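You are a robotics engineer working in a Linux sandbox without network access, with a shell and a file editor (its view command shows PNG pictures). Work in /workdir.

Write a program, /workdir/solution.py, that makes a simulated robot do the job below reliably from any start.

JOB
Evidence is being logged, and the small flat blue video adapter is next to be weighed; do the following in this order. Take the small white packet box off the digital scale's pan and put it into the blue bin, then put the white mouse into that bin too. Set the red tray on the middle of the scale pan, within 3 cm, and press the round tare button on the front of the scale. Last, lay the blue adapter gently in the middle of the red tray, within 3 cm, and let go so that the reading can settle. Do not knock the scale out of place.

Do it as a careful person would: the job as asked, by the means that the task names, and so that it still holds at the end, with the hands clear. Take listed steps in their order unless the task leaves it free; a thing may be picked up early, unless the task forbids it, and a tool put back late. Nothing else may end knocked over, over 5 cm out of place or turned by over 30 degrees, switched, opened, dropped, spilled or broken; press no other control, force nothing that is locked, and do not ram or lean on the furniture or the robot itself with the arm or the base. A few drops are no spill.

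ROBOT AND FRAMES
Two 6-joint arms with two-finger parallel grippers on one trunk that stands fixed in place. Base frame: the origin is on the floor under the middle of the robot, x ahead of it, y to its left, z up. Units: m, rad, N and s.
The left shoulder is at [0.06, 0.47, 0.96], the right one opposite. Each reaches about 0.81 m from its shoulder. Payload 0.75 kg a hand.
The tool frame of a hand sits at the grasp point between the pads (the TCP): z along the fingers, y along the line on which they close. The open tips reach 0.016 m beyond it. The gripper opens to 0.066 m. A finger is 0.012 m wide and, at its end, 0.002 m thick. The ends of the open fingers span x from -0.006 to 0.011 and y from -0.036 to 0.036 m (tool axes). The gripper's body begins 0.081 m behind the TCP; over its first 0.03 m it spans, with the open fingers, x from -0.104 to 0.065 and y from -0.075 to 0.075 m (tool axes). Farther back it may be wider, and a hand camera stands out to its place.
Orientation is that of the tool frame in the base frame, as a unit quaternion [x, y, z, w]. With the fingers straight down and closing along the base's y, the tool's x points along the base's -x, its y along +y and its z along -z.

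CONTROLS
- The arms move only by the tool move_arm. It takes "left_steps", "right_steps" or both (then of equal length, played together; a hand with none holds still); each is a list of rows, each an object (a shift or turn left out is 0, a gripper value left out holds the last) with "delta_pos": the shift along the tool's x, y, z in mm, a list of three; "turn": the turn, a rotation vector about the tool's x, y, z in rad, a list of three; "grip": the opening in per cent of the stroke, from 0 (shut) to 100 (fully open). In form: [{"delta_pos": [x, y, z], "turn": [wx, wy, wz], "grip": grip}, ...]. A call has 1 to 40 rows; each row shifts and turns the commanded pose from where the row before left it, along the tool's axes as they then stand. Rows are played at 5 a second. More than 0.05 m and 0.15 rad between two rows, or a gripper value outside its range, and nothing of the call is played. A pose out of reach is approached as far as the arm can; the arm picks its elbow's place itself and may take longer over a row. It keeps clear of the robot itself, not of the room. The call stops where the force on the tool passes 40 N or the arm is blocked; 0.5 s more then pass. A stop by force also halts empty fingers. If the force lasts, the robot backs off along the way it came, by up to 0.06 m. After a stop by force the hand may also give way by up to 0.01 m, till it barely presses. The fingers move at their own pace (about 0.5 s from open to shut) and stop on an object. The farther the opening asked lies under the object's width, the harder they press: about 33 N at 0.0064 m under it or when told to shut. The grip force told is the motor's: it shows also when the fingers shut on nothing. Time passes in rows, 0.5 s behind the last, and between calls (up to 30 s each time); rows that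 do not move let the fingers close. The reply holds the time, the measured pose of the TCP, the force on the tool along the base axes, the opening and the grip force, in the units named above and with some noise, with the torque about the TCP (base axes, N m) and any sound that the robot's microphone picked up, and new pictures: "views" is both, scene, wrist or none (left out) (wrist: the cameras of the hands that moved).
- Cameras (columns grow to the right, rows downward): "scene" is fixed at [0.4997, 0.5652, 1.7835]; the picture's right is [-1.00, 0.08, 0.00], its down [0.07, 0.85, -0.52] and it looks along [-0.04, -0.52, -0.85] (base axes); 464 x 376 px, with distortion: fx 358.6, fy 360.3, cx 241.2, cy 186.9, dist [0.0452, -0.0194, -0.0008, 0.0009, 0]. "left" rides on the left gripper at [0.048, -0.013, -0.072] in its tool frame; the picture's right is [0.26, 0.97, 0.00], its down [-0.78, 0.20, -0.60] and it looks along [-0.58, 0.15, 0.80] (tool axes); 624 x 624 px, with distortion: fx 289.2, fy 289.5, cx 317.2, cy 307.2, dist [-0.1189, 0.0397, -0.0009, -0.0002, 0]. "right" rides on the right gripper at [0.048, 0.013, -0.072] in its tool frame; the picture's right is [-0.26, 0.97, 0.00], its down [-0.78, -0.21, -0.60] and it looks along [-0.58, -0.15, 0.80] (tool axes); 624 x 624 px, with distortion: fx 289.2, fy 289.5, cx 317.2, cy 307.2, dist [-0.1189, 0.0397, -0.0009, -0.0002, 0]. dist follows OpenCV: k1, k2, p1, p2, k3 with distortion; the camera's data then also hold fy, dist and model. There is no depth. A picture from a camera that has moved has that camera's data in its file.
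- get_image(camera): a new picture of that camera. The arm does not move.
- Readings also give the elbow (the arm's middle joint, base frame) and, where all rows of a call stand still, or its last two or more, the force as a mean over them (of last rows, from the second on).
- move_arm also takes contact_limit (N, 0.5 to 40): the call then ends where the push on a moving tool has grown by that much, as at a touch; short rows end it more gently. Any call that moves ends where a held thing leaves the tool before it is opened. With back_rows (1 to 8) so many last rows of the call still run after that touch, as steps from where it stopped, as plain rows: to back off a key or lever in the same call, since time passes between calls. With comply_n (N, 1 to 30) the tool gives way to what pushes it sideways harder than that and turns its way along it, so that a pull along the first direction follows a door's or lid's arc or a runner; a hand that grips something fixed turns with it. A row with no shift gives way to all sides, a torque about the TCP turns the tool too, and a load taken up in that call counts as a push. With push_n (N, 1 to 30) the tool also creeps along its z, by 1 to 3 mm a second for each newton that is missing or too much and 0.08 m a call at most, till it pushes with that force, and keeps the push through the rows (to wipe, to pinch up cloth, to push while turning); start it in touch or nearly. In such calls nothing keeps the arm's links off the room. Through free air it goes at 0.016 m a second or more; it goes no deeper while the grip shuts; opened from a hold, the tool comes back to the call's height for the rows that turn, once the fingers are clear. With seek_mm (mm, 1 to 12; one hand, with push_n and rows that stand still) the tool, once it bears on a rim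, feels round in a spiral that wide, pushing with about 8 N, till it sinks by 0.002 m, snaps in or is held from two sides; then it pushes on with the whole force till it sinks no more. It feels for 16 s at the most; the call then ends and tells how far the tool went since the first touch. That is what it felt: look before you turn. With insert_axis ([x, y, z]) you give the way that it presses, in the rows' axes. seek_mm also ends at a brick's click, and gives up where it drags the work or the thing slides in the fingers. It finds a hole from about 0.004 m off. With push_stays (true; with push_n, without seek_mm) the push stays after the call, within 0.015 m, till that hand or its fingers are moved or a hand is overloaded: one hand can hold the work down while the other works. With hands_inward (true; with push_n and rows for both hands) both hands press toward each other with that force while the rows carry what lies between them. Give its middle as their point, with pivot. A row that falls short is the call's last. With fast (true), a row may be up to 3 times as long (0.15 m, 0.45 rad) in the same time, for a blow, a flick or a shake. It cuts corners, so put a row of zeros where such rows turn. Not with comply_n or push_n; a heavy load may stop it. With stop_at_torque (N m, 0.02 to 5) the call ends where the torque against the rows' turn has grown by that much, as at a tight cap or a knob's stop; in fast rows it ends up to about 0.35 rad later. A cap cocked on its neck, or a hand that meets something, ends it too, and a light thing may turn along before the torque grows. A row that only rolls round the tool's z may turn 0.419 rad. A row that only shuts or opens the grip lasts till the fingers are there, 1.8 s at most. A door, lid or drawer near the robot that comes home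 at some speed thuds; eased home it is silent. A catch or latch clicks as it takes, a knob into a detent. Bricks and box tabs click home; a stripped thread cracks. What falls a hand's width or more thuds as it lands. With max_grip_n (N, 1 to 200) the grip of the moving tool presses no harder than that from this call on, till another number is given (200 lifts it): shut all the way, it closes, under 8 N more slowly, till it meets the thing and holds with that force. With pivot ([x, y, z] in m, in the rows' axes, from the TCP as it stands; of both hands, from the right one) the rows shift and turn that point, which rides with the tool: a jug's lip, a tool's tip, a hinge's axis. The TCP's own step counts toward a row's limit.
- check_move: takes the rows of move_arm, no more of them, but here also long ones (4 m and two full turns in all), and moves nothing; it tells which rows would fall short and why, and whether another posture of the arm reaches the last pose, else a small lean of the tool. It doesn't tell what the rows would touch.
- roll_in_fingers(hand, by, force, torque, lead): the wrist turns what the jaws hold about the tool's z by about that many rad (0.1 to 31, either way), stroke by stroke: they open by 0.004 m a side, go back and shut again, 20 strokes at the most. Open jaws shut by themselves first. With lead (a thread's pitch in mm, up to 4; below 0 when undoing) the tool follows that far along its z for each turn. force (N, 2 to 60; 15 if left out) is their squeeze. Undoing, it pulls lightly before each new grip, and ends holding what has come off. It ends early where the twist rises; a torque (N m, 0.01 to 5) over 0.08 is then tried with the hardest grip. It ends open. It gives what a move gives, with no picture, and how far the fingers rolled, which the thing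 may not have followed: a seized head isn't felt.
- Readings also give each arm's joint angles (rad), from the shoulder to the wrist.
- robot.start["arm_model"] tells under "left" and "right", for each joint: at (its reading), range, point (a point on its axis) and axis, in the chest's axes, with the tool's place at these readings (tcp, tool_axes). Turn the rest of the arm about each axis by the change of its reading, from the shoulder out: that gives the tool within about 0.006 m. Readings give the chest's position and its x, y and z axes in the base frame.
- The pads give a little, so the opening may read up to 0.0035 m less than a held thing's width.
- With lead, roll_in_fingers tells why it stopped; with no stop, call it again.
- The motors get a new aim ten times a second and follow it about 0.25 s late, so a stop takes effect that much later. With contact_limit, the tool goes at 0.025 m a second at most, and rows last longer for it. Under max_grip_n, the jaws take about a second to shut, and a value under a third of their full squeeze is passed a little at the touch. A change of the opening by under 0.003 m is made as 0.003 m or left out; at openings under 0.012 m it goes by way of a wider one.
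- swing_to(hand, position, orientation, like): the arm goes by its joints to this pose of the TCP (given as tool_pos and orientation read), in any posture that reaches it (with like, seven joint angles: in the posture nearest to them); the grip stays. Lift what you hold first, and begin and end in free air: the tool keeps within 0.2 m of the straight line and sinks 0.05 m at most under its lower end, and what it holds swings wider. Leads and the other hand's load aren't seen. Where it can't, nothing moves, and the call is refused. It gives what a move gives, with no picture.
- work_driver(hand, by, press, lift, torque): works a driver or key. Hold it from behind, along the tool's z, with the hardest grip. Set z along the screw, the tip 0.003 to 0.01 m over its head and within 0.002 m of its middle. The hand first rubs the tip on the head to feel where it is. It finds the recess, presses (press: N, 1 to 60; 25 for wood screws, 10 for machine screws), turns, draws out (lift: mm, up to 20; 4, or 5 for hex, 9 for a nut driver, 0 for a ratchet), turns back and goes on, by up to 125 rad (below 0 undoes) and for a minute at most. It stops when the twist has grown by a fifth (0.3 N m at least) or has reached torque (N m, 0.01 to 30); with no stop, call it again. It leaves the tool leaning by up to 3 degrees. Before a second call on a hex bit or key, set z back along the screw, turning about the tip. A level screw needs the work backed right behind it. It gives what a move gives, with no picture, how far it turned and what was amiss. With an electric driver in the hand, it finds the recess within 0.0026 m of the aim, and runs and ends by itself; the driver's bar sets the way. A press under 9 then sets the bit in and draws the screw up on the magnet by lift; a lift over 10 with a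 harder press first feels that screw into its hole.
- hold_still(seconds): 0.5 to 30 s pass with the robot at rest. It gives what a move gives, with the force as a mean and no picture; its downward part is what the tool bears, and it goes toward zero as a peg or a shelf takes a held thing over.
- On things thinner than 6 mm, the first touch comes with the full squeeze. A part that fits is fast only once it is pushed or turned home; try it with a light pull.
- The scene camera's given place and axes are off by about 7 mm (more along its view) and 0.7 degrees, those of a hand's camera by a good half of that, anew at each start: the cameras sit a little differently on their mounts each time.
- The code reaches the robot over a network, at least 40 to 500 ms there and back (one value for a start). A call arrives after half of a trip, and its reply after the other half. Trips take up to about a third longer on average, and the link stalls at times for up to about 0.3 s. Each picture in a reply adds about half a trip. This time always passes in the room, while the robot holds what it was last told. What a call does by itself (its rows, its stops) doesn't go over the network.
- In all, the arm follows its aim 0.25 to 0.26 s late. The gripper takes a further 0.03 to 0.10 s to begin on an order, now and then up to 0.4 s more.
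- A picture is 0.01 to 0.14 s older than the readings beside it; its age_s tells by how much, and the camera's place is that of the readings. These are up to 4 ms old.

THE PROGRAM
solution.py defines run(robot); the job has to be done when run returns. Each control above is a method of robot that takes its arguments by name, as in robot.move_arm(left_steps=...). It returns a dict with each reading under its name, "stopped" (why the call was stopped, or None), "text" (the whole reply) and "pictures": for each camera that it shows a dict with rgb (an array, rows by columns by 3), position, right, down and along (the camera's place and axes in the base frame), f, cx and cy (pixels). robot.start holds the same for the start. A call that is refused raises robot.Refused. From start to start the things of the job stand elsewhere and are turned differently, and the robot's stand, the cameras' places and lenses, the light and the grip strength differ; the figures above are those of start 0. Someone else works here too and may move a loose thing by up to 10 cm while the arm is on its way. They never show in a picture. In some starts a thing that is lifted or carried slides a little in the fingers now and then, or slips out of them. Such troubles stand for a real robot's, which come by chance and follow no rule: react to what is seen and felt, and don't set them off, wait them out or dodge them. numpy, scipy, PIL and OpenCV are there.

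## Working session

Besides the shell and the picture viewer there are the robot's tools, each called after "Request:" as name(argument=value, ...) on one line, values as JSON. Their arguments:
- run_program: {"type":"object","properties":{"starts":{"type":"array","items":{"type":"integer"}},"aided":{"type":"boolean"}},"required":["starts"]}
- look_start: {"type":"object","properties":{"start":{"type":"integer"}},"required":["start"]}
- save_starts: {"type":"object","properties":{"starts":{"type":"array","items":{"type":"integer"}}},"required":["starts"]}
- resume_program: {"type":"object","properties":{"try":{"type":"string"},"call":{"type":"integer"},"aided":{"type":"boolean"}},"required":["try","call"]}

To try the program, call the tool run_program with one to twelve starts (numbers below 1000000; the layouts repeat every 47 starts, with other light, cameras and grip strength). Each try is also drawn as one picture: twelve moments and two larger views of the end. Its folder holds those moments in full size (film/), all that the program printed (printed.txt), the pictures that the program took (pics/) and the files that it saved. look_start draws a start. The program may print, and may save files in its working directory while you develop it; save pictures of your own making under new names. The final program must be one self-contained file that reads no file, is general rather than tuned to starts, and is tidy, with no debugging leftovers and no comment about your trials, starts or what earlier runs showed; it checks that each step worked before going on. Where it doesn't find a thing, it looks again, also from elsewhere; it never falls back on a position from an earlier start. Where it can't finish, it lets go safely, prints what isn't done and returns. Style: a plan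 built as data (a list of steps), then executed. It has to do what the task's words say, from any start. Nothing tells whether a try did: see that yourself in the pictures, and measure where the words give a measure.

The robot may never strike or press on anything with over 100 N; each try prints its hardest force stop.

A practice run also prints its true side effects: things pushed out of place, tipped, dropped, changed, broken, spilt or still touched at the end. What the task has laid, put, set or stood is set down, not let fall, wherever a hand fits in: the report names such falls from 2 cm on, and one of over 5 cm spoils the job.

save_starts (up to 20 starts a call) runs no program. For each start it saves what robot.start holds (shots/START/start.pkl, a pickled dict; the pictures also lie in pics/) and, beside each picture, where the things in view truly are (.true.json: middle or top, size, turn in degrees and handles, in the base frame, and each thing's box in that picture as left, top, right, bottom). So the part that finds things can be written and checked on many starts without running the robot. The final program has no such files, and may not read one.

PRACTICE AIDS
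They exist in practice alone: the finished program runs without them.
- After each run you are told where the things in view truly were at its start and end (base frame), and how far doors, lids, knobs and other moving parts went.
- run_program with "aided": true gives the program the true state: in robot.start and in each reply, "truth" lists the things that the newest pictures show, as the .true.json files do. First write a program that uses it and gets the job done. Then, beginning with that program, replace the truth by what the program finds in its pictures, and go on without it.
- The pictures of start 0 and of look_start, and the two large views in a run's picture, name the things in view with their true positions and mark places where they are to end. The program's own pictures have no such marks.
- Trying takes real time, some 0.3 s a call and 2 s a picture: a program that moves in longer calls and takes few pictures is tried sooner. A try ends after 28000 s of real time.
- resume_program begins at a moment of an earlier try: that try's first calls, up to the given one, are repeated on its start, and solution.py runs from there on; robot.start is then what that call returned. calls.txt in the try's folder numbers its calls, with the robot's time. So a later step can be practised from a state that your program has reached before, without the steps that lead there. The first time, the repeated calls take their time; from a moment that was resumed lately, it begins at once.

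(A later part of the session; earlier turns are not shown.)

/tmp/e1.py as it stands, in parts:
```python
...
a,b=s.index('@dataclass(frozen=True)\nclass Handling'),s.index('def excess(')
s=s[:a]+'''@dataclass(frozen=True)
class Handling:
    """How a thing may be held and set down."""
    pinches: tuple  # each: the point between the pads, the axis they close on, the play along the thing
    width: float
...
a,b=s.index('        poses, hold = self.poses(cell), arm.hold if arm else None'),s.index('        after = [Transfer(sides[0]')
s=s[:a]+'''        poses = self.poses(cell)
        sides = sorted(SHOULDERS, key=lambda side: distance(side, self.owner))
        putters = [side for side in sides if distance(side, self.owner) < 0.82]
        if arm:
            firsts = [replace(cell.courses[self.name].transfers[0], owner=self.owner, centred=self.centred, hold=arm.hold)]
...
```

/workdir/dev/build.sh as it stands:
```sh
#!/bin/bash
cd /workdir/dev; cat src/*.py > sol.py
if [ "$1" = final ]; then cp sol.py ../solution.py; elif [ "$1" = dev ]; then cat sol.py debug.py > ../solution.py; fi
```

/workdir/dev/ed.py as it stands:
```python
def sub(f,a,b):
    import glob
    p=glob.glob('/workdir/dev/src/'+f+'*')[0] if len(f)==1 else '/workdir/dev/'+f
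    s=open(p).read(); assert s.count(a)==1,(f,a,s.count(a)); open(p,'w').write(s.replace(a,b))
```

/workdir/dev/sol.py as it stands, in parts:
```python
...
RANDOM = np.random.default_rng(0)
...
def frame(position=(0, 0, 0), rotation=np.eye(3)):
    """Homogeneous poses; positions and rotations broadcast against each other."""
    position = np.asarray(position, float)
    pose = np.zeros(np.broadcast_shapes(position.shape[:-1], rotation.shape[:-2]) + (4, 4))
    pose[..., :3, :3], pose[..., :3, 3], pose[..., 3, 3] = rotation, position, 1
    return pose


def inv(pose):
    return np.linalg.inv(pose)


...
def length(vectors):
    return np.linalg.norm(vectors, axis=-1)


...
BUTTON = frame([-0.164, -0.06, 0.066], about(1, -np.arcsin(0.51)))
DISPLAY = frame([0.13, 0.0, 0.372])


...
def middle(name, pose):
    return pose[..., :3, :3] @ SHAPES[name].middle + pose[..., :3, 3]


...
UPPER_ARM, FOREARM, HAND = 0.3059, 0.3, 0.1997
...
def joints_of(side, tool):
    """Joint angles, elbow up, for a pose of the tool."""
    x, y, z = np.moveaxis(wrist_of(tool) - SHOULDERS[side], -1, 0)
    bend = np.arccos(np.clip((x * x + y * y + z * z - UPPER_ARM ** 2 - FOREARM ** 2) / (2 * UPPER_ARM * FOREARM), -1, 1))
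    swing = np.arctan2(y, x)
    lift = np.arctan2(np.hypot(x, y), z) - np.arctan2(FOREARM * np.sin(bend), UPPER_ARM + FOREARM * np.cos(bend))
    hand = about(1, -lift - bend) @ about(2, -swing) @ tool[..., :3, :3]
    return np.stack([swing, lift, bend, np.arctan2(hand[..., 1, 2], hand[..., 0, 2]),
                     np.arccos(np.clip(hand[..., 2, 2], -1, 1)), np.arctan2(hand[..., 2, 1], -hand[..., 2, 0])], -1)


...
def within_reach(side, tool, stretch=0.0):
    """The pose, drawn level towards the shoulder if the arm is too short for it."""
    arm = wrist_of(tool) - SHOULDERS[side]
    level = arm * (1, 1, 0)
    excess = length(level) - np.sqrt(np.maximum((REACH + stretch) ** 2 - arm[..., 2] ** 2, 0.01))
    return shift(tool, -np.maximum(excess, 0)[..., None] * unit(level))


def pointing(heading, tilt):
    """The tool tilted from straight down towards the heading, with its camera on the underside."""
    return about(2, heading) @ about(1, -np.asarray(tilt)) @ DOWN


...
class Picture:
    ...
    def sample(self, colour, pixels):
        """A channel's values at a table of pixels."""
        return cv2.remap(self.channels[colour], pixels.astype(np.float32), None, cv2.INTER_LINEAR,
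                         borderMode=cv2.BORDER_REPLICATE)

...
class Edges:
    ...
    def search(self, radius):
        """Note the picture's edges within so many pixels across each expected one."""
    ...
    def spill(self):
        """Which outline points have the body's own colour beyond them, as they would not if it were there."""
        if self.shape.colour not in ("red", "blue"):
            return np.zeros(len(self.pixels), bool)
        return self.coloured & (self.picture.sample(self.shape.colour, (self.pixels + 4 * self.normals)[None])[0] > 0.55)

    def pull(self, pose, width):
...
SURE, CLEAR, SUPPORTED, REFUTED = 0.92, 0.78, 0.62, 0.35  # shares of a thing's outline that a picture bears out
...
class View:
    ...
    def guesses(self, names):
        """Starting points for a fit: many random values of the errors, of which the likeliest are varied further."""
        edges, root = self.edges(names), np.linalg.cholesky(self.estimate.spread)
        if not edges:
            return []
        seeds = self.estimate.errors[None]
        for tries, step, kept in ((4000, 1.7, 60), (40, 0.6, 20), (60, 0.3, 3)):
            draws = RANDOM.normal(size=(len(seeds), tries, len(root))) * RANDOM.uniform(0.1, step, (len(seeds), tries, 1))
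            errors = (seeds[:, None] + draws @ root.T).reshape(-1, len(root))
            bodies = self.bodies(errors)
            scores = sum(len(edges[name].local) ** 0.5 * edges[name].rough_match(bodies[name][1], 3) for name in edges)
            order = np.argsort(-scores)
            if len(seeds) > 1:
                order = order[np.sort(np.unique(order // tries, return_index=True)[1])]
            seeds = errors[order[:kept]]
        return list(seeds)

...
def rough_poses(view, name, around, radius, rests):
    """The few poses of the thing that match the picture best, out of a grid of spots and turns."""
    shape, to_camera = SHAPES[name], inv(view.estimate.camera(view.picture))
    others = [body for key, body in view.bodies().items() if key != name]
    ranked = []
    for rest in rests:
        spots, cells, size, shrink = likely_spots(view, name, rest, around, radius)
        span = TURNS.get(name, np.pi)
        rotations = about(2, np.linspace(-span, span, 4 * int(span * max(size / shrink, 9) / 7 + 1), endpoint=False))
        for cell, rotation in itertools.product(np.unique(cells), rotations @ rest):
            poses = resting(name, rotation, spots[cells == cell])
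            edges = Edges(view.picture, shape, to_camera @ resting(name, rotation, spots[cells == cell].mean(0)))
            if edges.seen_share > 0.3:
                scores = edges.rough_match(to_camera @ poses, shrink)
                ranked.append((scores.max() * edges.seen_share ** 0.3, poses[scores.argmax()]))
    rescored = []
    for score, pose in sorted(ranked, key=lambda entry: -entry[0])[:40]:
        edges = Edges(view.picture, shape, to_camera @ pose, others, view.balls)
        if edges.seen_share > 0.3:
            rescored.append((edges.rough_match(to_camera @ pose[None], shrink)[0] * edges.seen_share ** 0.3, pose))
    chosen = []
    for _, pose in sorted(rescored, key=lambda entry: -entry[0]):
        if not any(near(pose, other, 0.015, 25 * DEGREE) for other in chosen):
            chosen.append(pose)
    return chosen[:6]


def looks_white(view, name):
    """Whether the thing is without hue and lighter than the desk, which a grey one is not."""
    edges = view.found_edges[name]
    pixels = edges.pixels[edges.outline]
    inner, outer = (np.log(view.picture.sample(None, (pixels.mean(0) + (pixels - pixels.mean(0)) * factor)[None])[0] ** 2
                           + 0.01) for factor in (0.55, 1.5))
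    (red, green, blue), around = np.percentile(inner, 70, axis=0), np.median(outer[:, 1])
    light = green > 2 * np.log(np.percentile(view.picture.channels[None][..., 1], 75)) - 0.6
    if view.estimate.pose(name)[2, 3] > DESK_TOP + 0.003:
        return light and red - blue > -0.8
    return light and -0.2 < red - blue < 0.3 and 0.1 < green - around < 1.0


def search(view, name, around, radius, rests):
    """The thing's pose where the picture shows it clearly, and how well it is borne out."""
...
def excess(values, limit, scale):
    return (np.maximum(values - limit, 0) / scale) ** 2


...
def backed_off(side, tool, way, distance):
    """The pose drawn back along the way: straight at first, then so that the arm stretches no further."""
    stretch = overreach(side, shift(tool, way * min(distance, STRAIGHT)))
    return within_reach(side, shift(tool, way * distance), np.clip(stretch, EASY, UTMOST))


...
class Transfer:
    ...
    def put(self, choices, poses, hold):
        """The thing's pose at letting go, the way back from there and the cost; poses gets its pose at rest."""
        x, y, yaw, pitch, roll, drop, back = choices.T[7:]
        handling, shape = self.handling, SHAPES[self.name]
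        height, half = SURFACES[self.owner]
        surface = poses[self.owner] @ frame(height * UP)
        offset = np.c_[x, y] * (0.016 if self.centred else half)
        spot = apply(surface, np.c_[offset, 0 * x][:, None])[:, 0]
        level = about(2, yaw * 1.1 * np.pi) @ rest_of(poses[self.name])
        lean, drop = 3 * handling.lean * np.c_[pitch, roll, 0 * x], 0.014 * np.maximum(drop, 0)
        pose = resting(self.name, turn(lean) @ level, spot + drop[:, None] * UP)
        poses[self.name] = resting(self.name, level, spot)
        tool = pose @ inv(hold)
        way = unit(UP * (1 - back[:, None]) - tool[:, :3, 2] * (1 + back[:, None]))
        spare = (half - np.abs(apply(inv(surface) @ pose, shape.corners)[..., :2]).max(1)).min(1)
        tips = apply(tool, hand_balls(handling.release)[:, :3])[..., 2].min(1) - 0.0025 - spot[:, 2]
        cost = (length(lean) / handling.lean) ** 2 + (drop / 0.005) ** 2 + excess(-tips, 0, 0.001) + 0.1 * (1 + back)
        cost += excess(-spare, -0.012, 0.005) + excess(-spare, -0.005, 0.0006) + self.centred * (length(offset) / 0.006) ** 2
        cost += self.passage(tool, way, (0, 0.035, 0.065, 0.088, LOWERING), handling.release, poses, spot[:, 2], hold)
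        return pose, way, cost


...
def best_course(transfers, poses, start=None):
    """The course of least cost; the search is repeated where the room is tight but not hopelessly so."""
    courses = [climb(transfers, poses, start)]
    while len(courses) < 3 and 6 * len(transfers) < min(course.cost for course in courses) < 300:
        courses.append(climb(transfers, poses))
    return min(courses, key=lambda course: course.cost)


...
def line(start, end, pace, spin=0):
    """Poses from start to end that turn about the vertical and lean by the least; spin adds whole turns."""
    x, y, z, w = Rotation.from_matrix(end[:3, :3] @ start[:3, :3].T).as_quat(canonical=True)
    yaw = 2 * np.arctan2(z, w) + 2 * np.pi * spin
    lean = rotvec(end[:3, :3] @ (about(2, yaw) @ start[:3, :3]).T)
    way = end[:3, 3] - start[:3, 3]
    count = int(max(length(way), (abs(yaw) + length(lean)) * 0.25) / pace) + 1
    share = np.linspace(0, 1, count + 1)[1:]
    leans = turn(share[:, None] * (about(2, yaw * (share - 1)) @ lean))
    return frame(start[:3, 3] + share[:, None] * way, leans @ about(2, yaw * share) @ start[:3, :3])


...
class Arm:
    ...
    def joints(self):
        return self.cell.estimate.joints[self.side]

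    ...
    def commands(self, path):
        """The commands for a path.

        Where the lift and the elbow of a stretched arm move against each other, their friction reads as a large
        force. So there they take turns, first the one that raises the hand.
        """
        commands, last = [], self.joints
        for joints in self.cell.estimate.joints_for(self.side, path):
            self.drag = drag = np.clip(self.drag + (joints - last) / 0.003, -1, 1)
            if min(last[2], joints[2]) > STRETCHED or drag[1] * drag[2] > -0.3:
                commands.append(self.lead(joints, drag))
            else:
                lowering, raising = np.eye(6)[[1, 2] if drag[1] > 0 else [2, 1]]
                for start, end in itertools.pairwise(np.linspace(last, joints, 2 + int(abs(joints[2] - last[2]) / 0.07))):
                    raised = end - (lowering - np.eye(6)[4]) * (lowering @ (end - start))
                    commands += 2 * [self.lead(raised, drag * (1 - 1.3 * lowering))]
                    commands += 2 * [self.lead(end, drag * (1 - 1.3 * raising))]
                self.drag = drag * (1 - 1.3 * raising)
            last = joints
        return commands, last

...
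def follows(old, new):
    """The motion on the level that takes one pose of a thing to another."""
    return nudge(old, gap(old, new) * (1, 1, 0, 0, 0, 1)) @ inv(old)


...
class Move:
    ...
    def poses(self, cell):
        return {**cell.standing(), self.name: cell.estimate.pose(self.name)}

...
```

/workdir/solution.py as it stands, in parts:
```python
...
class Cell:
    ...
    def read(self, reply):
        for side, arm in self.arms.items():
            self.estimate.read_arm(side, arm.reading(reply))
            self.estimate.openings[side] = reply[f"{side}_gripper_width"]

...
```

```bash
cd /workdir && sed -n 1290,1702p solution.py
```

```text
        if picture.camera in self.uncalibrated:
            self.uncalibrated.remove(picture.camera)
            self.estimate = register(picture, self.estimate, FINGERS).estimate
        estimate = self.estimate
        for name, holder in estimate.holders.items():
            if holder:
                estimate.drift(name, 1.0, IN_HAND / 2)
            else:
                play = 0.0003 if name == "scale" else 0.003 if name in wanted else 0.001
                estimate.drift(name, (1, 1, 0, 0, 0, 1), spreads((play, play, 0.0005), (0.3, 0.3, 600 * play)))
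        names, load = list(estimate.anchors), estimate.held_by(picture.camera)
        if picture.camera != "scene" and not load:
            names += FINGERS
        if load and not near(hold := seen_hold(picture, estimate, load), estimate.hold(load), 0.005, 6 * DEGREE):
            estimate.put(load, estimate.tool(picture.camera) @ hold, IN_HAND, picture.camera)
        view = register(picture, estimate, names)
        if view.support.get("scale", 1) < CLEAR:
            loosened = copy.deepcopy(estimate)
            loosened.drift("scale", 1.0, spreads((0.015, 0.015, 0), (0, 0, 2)))
            other = register(picture, loosened, names)
            if "scale" in other.support and other.trusts("scale"):
                estimate, view = loosened, other
        supports, shares = dict(view.support), dict(view.seen_share)
        while not all(map(view.trusts, view.support)):
            view = register(picture, estimate, list(filter(view.trusts, view.support)))
        names, found = list(view.support), {}
        for name in wanted:
            pose = self.search_for(view, name, supports.get(name, 0), shares.get(name, 0))
            if pose is not None:
                found[name] = pose
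                view.estimate.put(name, pose, RESTING)
        for name, pose in found.items():
            if name in estimate.anchors:
                self.doubt(*self.contents(name))
            estimate.put(name, pose, ANYWHERE)
        if found:
            view = View(picture, estimate).fit(list(dict.fromkeys([*names, *found])), view.estimate.errors)
        self.estimate = view.estimate
        verdicts = {name: name in names for name, support in supports.items()
                    if (name in names and shares[name] > 0.2) or (support < REFUTED and shares[name] > 0.3)}
        return {**verdicts, **dict.fromkeys(found, True)}

    def search_for(self, view, name, support, share):
        """A pose for the thing that fits clearly better than the one it has, if any. Only a hand's camera is
        sharp enough to overrule what is known."""
        estimate, rests = view.estimate, RESTS.get(name, [np.eye(3)])
        if name in estimate.anchors:
            if view.picture.camera == "scene" or support > (CLEAR if name == "scale" else 0.97):
                return None
            if share < 0.3 and name not in self.sought:
                return None
            pose, score = search(view, name, middle(name, estimate.pose(name)), 0.03 if support > CLEAR else 0.13, rests)
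            return pose if score > support * share ** 0.2 + 0.03 else None
        if name in self.sought:
            return search(view, name, self.sought[name], 0.22, rests)[0]
        if name == "box" and "scale" in estimate.anchors and not self.surveyed:
            return search(view, name, estimate.pose("scale")[:3, 3] + PAN_TOP * UP, 0.2, rests[:1])[0]
        return search(view, name, np.zeros(3), 9, rests if self.surveyed else rests[:1])[0]

    def use(self, side):
        """The arm, once the other one is out of its way."""
        self.park(other_side(side))
        return self.arms[side]

    def parked(self, side):
        return near(self.arms[side].tool, PARKED[side], 0.04, 0.3)

    def park(self, side):
        if not self.parked(side):
            self.arms[side].travel(PARKED[side], FULL_OPENING, 0.02)

    def viewpoint(self, side, spot, aside):
        """The cost and the pose from which a hand's camera best sees the spot from above, past fingers and load."""
        arm, mount, count = self.arms[side], self.estimate.mounts[side], 3000
        way = spot - SHOULDERS[side]
        tools = frame(spot * (1, 1, 0) + RANDOM.uniform((-0.3, -0.25, 1.0), (0.1, 0.25, 1.2), (count, 3)),
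                      pointing(np.arctan2(way[1], way[0]) + RANDOM.uniform(-1.2, 1.2, count), RANDOM.uniform(0, 1, count)))
        tools = within_reach(side, tools, -0.03)
        probes = apply(inv(tools @ mount), spot + np.vstack([ring(0.04, 4), ring(0.12, 8)])).reshape(-1, 3)
        hidden = np.abs(probes[:, :2]).max(1) > probes[:, 2]
        before = [(FINGER, place) for place in finger_places(arm.opening if arm.load else FULL_OPENING)]
        for shape, pose in before + ([(SHAPES[arm.load], arm.hold)] if arm.load else []):
            hidden |= shape.hits(inv(mount) @ pose, probes, shrink=-0.005).any(0)
        off = (tools @ mount)[:, :3, 3] - spot - (0, aside, 0.28)
        costs = 30 * hidden.reshape(count, -1).mean(1) + (length(off) / 0.08) ** 2 + awkwardness(side, tools)
        best = np.argsort(costs)[:1000]
        balls = arm.balls(FULL_OPENING)
        x, y, _ = np.moveaxis(apply(tools[best], balls[:, :3]), -1, 0)
        cornered = np.minimum(x - FAR_CORNERS[0], np.abs(y) - FAR_CORNERS[1]) + balls[:, 3]
        costs = costs[best] + crowding(tools[best], balls, self.standing(), 0.04) + excess(cornered.max(1), 0, 0.005)
        return costs.min() + 2 * self.parked(side), tools[best[costs.argmin()]]

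    def look_at(self, spot, name, aside=0.0):
        """Bring a hand's camera to bear on a spot, and tell whether it shows the thing."""
        views = {side: self.viewpoint(side, spot, aside) for side in SHOULDERS}
        side = min(views, key=lambda side: views[side][0])
        self.use(side).travel(views[side][1], FULL_OPENING, 0.02)
        return self.look(side, [name]).get(name)

    def find_again(self, name):
        """Look from three sides at the spot where the thing was last."""
        spot = self.sought[name]
        spot[2] = self.estimate.ground(name, spot[None])[0]
        found = any(self.look_at(spot + 0.02 * UP, name, aside) for aside in (0.0, 0.12, -0.12))
        del self.sought[name]
        if found:
            return True
        if name in ("box", "mouse") and DESK_TOP < spot[2] < DESK_TOP + BIN_HEIGHT:
            self.estimate.put(name, resting(name, np.eye(3), spot), RESTING)  # it went into the bin, and is not outside
            return True
        self.estimate.lose(name)
        return False

    def find(self, name):
        """Look for a thing where it was, then all over the desk; a sighting counts once a close look confirms it."""
        if name in self.sought and self.find_again(name):
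            return
        for y, x in itertools.product((0.4, -0.2, 0.1, -0.5), (0.42, 0.62)):
            if self.look("scene", [name]).get(name):
                self.doubt(name)
                if self.find_again(name):
                    return
            if self.look_at(np.array([x, y, DESK_TOP]), name):
                self.doubt(name)
                if self.find_again(name):
                    return
        raise Setback(f"the {name} is nowhere to be seen")


# ---------------------------------------------------------------- the steps

def follows(old, new):
    """The motion on the level that takes one pose of a thing to another."""
    return nudge(old, gap(old, new) * (1, 1, 0, 0, 0, 1)) @ inv(old)


def set_down(cell, arm, goal, way):
    """Lower the load till it stands, let go and draw back."""
    name = arm.load
    arm.follow(within_reach(arm.side, line(arm.tool, shift(goal, -0.006 * UP), SLOW / 2), UTMOST), touching=True)
    pose = cell.estimate.pose(name)
    arm.grip(arm.handling.release)
    spot = middle(name, pose)
    spot[2] = cell.estimate.ground(name, spot[None])[0]
    cell.estimate.put(name, resting(name, levelled(pose), spot), RESTING / 2)
    arm.withdraw(way, LOWERING)


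class Survey:
    """Look over the desk with each hand's camera; the scene camera then ties what it found to the rest."""
    name = None

    def __str__(self):
        return "look over the desk"

    def holds(self, cell):
        return cell.surveyed

    def carry_out(self, cell):
        for side in SHOULDERS:
            cell.park(side)
        cell.look("scene", cell.unknown("scale", "box"))
        cell.look("right", cell.unknown("scale", "bin", "tray", "mouse"))
        cell.look("scene")
        cell.look("left", cell.unknown("scale", "adapter"))
        cell.look("scene")
        cell.doubt(*{"bin", "mouse"} & set(cell.standing()))
        cell.surveyed = True


class Find:
    """Take a close look at each thing that is missing or in doubt."""
    name = None

    def __str__(self):
        return "find the things"

    def missing(self, cell):
        """What lay in the tray when it was lifted is looked for once the tray stands again."""
        unknown = [] if cell.estimate.holders.get("tray") else cell.unknown(*SHAPES)
        return [name for name in SHAPES if name in cell.sought or name in unknown]

    def holds(self, cell):
        return not self.missing(cell)

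    def carry_out(self, cell):
        cell.find(self.missing(cell)[0])


@dataclass
class Move:
    """Set a thing on the surface of another: anywhere on it, or on its middle."""
    name: str
    owner: str
    centred: bool = False
    room_for: str = None  # a thing that is to be put beside it next

    def __str__(self):
        return f"put the {self.name} {'on' if self.owner == 'scale' else 'into'} the {self.owner}"

    def holds(self, cell):
        poses = cell.standing()
        if self.name not in poses or self.owner not in poses:
            return False
        height, half = SURFACES[self.owner]
        local = inv(poses[self.owner]) @ poses[self.name]
        offset = middle(self.name, local)[:2]
        lowest = apply(local, SHAPES[self.name].corners)[:, 2].min()
        return abs(lowest - height) < 0.005 and (length(offset) < 0.02 if self.centred else (np.abs(offset) < half).all())

    def poses(self, cell):
        return {**cell.standing(), self.name: cell.estimate.pose(self.name)}

    def choose(self, cell, arm=None):
        """The best course: straight to the goal, or by way of the pan, where a hand takes the thing anew."""
        def distance(side, name):
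            return length((poses[name][:3, 3] - SHOULDERS[side])[:2])

        poses = self.poses(cell)
        sides = sorted(SHOULDERS, key=lambda side: distance(side, self.owner))
        putters = [side for side in sides if distance(side, self.owner) < 0.82]
        if arm:
            firsts = [replace(cell.courses[self.name].transfers[0], owner=self.owner, centred=self.centred, hold=arm.hold)]
        else:
            firsts = [Transfer(side, self.name, self.owner, self.centred, style) for side in sides
                      for style in range(len(HANDLINGS[self.name])) if distance(side, self.name) < 0.76]
        detour = 15 if self.name in cell.courses else 8
        options = [(10 * first.style, [first]) for first in firsts if first.side in putters]
        options += [(10 * first.style + detour, [replace(first, owner="scale", centred=False),
                                                 Transfer(putter, self.name, self.owner, self.centred)])
                    for first in firsts for putter in putters if arm or first.style or first.side != putter]
        after = [Transfer(sides[0], self.room_for, self.owner, False)] if self.room_for else []
        best, least = None, 300
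        for handicap, transfers in options:
            if least > handicap + 5 * len(transfers + after):
                course = best_course(transfers + after, poses)
                if course.cost + handicap < least:
                    best, least = course, course.cost + handicap
        if best is None:
            cell.doubt(*{self.name, self.owner} & set(cell.standing()) - {"scale"})
            raise Setback(f"no hand gets the {self.name} there")
        return best

    def revise(self, cell, arm):
        """The course for the thing as it now sits in the fingers."""
        old = cell.courses[self.name]
        course = best_course([replace(old.transfers[0], hold=arm.hold), *old.transfers[1:]], self.poses(cell), old.choices)
        return course if course.cost < old.cost + 15 else self.choose(cell, arm)

    def pick(self, cell, course):
        """Close in on the thing, aiming anew by each picture, then grip it and lift it."""
        name, arm, handling = self.name, cell.use(course.transfers[0].side), course.transfers[0].handling
        planned = cell.estimate.pose(name)

        def aim(distance):
            pose = cell.estimate.pose(name)
            grasp = follows(planned, pose) @ course.grasp
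            if not near(pose, planned, 0.025, 15 * DEGREE) or overreach(arm.side, grasp) > UTMOST:
                raise Setback(f"the {name} is not where it was")
            return backed_off(arm.side, grasp, course.grasp_way, distance)

        arm.travel(aim(HOVER), handling.approach)
        cell.confirm(name, arm.side)
        arm.go(aim(HOVER), tolerance=0.005)
        arm.go(aim(0.035), tolerance=0.004)
        cell.confirm(name, arm.side, unseen=True)
        arm.go(aim(0.028), tolerance=0.002)
        arm.go(aim(0.0), SLOW, tolerance=0.0025)
        arm.grip(0.0, max_grip_n=handling.force)
        if not max(handling.width - 0.007, 0.0004) < arm.opening < handling.width + 0.005:
            arm.grip(handling.approach)
            arm.withdraw(UP, HOVER)
            cell.doubt(name)
            raise Setback(f"the fingers missed the {name}")
        cell.take(name, arm.side, course)
        arm.withdraw(course.grasp_way, 0.035)
        cell.look(arm.side)

    def place(self, cell, arm):
        """Carry the thing over its place, aim anew by what the cameras show, and set it down."""
        def aim(distance):
            pose = cell.estimate.pose(owner)
            if not near(pose, planned, 0.015, 8 * DEGREE):
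                raise Setback(f"the {owner} is not where it was")
            if not near(arm.hold, hold, 0.015, 12 * DEGREE):
                raise Setback(f"the {self.name} has slid in the fingers")
            return backed_off(arm.side, follows(planned, pose) @ course.target @ inv(arm.hold), course.target_way, distance)

        course, hold = self.revise(cell, arm), arm.hold
        owner = course.transfers[0].owner
        planned = cell.estimate.pose(owner)
        arm.travel(aim(LOWERING))
        cell.confirm(owner, arm.side, "scene", unseen=True)
        arm.go(aim(LOWERING), tolerance=0.005)
        arm.go(aim(0.06), tolerance=0.006)
        arm.go(aim(0.02), tolerance=0.004)
        cell.confirm(owner, arm.side, unseen=True)
        arm.go(aim(0.012), tolerance=0.003)
        set_down(cell, arm, aim(0.0), course.target_way)
        cell.confirm(self.name, arm.side)

    def carry_out(self, cell):
        if not cell.estimate.holders[self.name]:
            self.pick(cell, self.choose(cell))
        self.place(cell, cell.use(cell.estimate.holders[self.name]))


class Tare:
    """Press the tare button with the shut fingertips, ever harder, till it clicks."""
    name = None

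    def __str__(self):
        return "press the tare button"

    def holds(self, cell):
        return cell.tared

    def carry_out(self, cell):
        def aim(distance):
            return cell.estimate.pose("scale") @ BUTTON @ frame((distance + TIP) * UP, DOWN)

        arm = cell.use(min(SHOULDERS, key=lambda side: length(aim(0)[:3, 3] - SHOULDERS[side])))
        arm.travel(aim(0.06), FULL_OPENING)
        cell.confirm("scale", arm.side, unseen=True)
        arm.go(aim(0.025), tolerance=0.004)
        cell.look(arm.side)
        arm.grip(0.0, max_grip_n=20)
        arm.go(aim(0.008), SLOW)
        depth = 0.001
        for _ in range(7):
            heard = "click" in arm.follow(line(aim(depth), aim(depth - 0.004), SLOW / 2), touching=True)["text"]
            depth -= 0.004
            if heard:
                cell.tared = True
                arm.follow(line(aim(depth), aim(depth - 0.004), SLOW / 2), touching=True)
                break
        arm.withdraw(-aim(0)[:3, 2], 0.06)
        if not cell.tared:
            raise Setback("the button did not click")


class StandBack:
    """Take the hands away and look at everything once more."""
    name = None

    def __str__(self):
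        return "take the hands away"

    def holds(self, cell):
        return all(map(cell.parked, SHOULDERS))

    def carry_out(self, cell):
        for side in SHOULDERS:
            cell.park(side)
        verdicts = cell.look("scene")
        cell.doubt(*(name for name in ("tray", "adapter") if not verdicts.get(name, True)))


PLAN = [
    Survey(),
    Find(),
    Move("box", "bin", room_for="mouse"),
    Move("mouse", "bin"),
    Move("tray", "scale", centred=True),
    Tare(),
    Move("adapter", "tray", centred=True),
    StandBack(),
]
MOST_SETBACKS, MOST_ROUNDS = 7, 60


def open_steps(cell):
    """The steps that do not hold, in their order, but after the looking first the one whose thing is in a hand."""
    steps = [step for step in PLAN if not step.holds(cell)]
    return sorted(steps, key=lambda step: not (isinstance(step, (Survey, Find)) or cell.estimate.holders.get(step.name)))


def put_back(cell, arm):
    """Take a load back to where it was picked up."""
    if arm.load:
        course = cell.courses[arm.load]
        arm.travel(backed_off(arm.side, course.grasp, course.grasp_way, HOVER))


def let_go(cell, arm):
    """Set a load down on what lies under it."""
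    if arm.load:
        corners = apply(cell.estimate.pose(arm.load), SHAPES[arm.load].corners)
        height = (corners[:, 2] - cell.estimate.ground(arm.load, corners)).min()
        set_down(cell, arm, shift(arm.tool, -height * UP), UP)


def park(cell, arm):
    cell.park(arm.side)


def run(robot):
    cell, setbacks = Cell(robot), Counter()
    for _ in range(MOST_ROUNDS):
        steps = open_steps(cell)
        if not steps:
            return
        if setbacks[str(steps[0])] >= MOST_SETBACKS:
            break
        try:
            steps[0].carry_out(cell)
        except (Setback, robot.Refused) as setback:
            setbacks[str(steps[0])] += 1
            print(f"{steps[0]}: {setback}")
    for arm, action in itertools.product(cell.arms.values(), (put_back, put_back, let_go, park, park)):
        with contextlib.suppress(Setback, robot.Refused):
            action(cell, arm)
    print("not done:", "; ".join(map(str, open_steps(cell))))
```

```bash
cd /workdir && python3 - <<'E'
import ast,re,collections
src=open('solution.py').read()
t=ast.parse(src)
names=collections.Counter(re.findall(r'[A-Za-z_]\w*',src))
defs=set()
for n in ast.walk(t):
    if isinstance(n,(ast.FunctionDef,ast.ClassDef)): defs.add(n.name)
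    if isinstance(n,ast.Name) and isinstance(n.ctx,ast.Store): defs.add(n.id)
    if isinstance(n,ast.Attribute) and isinstance(n.ctx,ast.Store): defs.add(n.attr)
    if isinstance(n,ast.arg): defs.add(n.arg)
print([d for d in defs if names[d]<2])
print([(i+1,len(l)) for i,l in enumerate(src.splitlines()) if len(l)>120])
# locals assigned but never read
for f in ast.walk(t):
    if isinstance(f,ast.FunctionDef):
        st={n.id for n in ast.walk(f) if isinstance(n,ast.Name) and isinstance(n.ctx,ast.Store)}
        ld={n.id for n in ast.walk(f) if isinstance(n,ast.Name) and isinstance(n.ctx,ast.Load)}
        args={a.arg for a in f.args.args}
        u=(st|args)-ld-{'_','self'}
        if u: print(f.name,u)
E
grep -n "truth\|open(\|pickle\|debug\|imwrite" solution.py; cat dev/fake.py | head -60; cat dev/ed.py
```

```text
['run', 'DISPLAY']
[(255, 121), (443, 121), (588, 122), (719, 121), (919, 125), (1142, 122), (1341, 121), (1366, 123), (1498, 122), (1512, 123), (1536, 123), (1576, 124), (1664, 121)]
rough_poses {'score'}
line {'x', 'y'}
# kinematic stand-in to catch plain errors: replays start pictures, moves perfectly
from ana2 import *
import sol
st,T=shot(2)
class R:
    start=st;Refused=RuntimeError
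    def __init__(s): s.p={h:read(st,h) for h in SHOULDERS};s.w={h:0.066 for h in SHOULDERS};s.n=0
    def move_arm(s,left_steps=(),right_steps=(),**k):
        for h,rows in(('left',left_steps),('right',right_steps)):
            assert len(rows)<=40
            for r in rows:
                d=np.array(r.get('delta_pos',[0,0,0]))/1000;w=np.array(r.get('turn',[0,0,0]));assert length(d)<=0.05 and length(w)<=0.15
                s.p[h]=s.p[h]@frame(d,turn(w))
                if 'grip' in r: s.w[h]=max(r['grip']*0.00066,s.width if r['grip']==0 else 0)
            s.n+=len(rows)
        o=dict(stopped=None,text='click')
        for h in SHOULDERS: o.update({h+'_tool_pos':s.p[h][:3,3],h+'_orientation':Rotation.from_matrix(s.p[h][:3,:3]).as_quat(),h+'_gripper_width':s.w[h],h+'_ft_force':[0,0,0]})
        return o
r=R();c=Cell(r)
for n,p in T.items(): c.estimate.put(n,p,RESTING)
c.look=lambda *a:dict.fromkeys(SHAPES,True)
for k in range(8):
    if not open_steps(c): break
    step=open_steps(c)[0]
    r.width=HANDLINGS[step.name][0].width if step.name in HANDLINGS else 0;t=time.time()
    step.carry_out(c);print(step,r.n,time.time()-t)
def sub(f,a,b):
    import glob
    p=glob.glob('/workdir/dev/src/'+f+'*')[0] if len(f)==1 else '/workdir/dev/'+f
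    s=open(p).read(); assert s.count(a)==1,(f,a,s.count(a)); open(p,'w').write(s.replace(a,b))
```

```bash
cd /workdir/dev && cp -r src old/src_d && python3 - <<'E'
from ed import sub
sub('b','DISPLAY = frame([0.13, 0.0, 0.372])\n','')
sub('c','''    bend = np.arccos(np.clip((x * x + y * y + z * z - UPPER_ARM ** 2 - FOREARM ** 2) / (2 * UPPER_ARM * FOREARM), -1, 1))
''','''    square = x * x + y * y + z * z
    bend = np.arccos(np.clip((square - UPPER_ARM ** 2 - FOREARM ** 2) / (2 * UPPER_ARM * FOREARM), -1, 1))
''')
sub('d','''        return self.coloured & (self.picture.sample(self.shape.colour, (self.pixels + 4 * self.normals)[None])[0] > 0.55)
''','''        beyond = self.picture.sample(self.shape.colour, (self.pixels + 4 * self.normals)[None])[0]
        return self.coloured & (beyond > 0.55)
''')
sub('e','''            draws = RANDOM.normal(size=(len(seeds), tries, len(root))) * RANDOM.uniform(0.1, step, (len(seeds), tries, 1))
''','''            draws = RANDOM.normal(size=(len(seeds), tries, len(root)))
            draws *= RANDOM.uniform(0.1, step, (len(seeds), tries, 1))
''')
sub('f','''    inner, outer = (np.log(view.picture.sample(None, (pixels.mean(0) + (pixels - pixels.mean(0)) * factor)[None])[0] ** 2
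                           + 0.01) for factor in (0.55, 1.5))
''','''    centre = pixels.mean(0)
    inner, outer = (np.log(view.picture.sample(None, (centre + (pixels - centre) * factor)[None])[0] ** 2 + 0.01)
                    for factor in (0.55, 1.5))
''')
sub('f','''    for score, pose in sorted(ranked, key=lambda entry: -entry[0])[:40]:''','''    for _, pose in sorted(ranked, key=lambda entry: -entry[0])[:40]:''')
sub('g','''        cost += excess(-spare, -0.012, 0.005) + excess(-spare, -0.005, 0.0006) + self.centred * (length(offset) / 0.006) ** 2
''','''        cost += excess(-spare, -0.012, 0.005) + excess(-spare, -0.005, 0.0006)
        cost += self.centred * (length(offset) / 0.006) ** 2
''')
sub('h','''    x, y, z, w = Rotation.from_matrix(end[:3, :3] @ start[:3, :3].T).as_quat(canonical=True)''','''    z, w = Rotation.from_matrix(end[:3, :3] @ start[:3, :3].T).as_quat(canonical=True)[2:]''')
sub('h','''                for start, end in itertools.pairwise(np.linspace(last, joints, 2 + int(abs(joints[2] - last[2]) / 0.07))):
''','''                stops = np.linspace(last, joints, 2 + int(abs(joints[2] - last[2]) / 0.07))
                for start, end in itertools.pairwise(stops):
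''')
sub('i','''            pose, score = search(view, name, middle(name, estimate.pose(name)), 0.03 if support > CLEAR else 0.13, rests)
''','''            radius = 0.03 if support > CLEAR else 0.13
            pose, score = search(view, name, middle(name, estimate.pose(name)), radius, rests)
''')
sub('i','''        tools = frame(spot * (1, 1, 0) + RANDOM.uniform((-0.3, -0.25, 1.0), (0.1, 0.25, 1.2), (count, 3)),
                      pointing(np.arctan2(way[1], way[0]) + RANDOM.uniform(-1.2, 1.2, count), RANDOM.uniform(0, 1, count)))
        tools = within_reach(side, tools, -0.03)
''','''        places = spot * (1, 1, 0) + RANDOM.uniform((-0.3, -0.25, 1.0), (0.1, 0.25, 1.2), (count, 3))
        headings = np.arctan2(way[1], way[0]) + RANDOM.uniform(-1.2, 1.2, count)
        tools = within_reach(side, frame(places, pointing(headings, RANDOM.uniform(0, 1, count))), -0.03)
''')
sub('j','''        return abs(lowest - height) < 0.005 and (length(offset) < 0.02 if self.centred else (np.abs(offset) < half).all())
''','''        over = length(offset) < 0.02 if self.centred else (np.abs(offset) < half).all()
        return over and abs(lowest - height) < 0.005
''')
sub('j','''            firsts = [replace(cell.courses[self.name].transfers[0], owner=self.owner, centred=self.centred, hold=arm.hold)]
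''','''            begun = cell.courses[self.name].transfers[0]
            firsts = [replace(begun, owner=self.owner, centred=self.centred, hold=arm.hold)]
''')
sub('j','''        course = best_course([replace(old.transfers[0], hold=arm.hold), *old.transfers[1:]], self.poses(cell), old.choices)
''','''        transfers = [replace(old.transfers[0], hold=arm.hold), *old.transfers[1:]]
        course = best_course(transfers, self.poses(cell), old.choices)
''')
sub('j','''            return backed_off(arm.side, follows(planned, pose) @ course.target @ inv(arm.hold), course.target_way, distance)
''','''            goal = follows(planned, pose) @ course.target @ inv(arm.hold)
            return backed_off(arm.side, goal, course.target_way, distance)
''')
sub('j','''    return sorted(steps, key=lambda step: not (isinstance(step, (Survey, Find)) or cell.estimate.holders.get(step.name)))
''','''    holders = cell.estimate.holders
    return sorted(steps, key=lambda step: not (isinstance(step, (Survey, Find)) or holders.get(step.name)))
''')
E
grep -n DISPLAY *.py | head; bash build.sh final; awk 'length>120{print FILENAME": "FNR}' ../solution.py; OMP_NUM_THREADS=1 timeout 500 python3 fake.py; cmp sol.py ../solution.py
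```

```text
sol.py:161:DISPLAY = frame([0.13, 0.0, 0.372])
look over the desk 19 0.15875840187072754
find the things 31 0.14877891540527344
find the things 46 0.15684270858764648
put the box into the bin 224 13.344068765640259
put the mouse into the bin 424 4.592364311218262
put the tray on the scale 685 9.665846824645996
press the tare button 792 0.24019861221313477
put the adapter into the tray 1062 4.947885990142822
```

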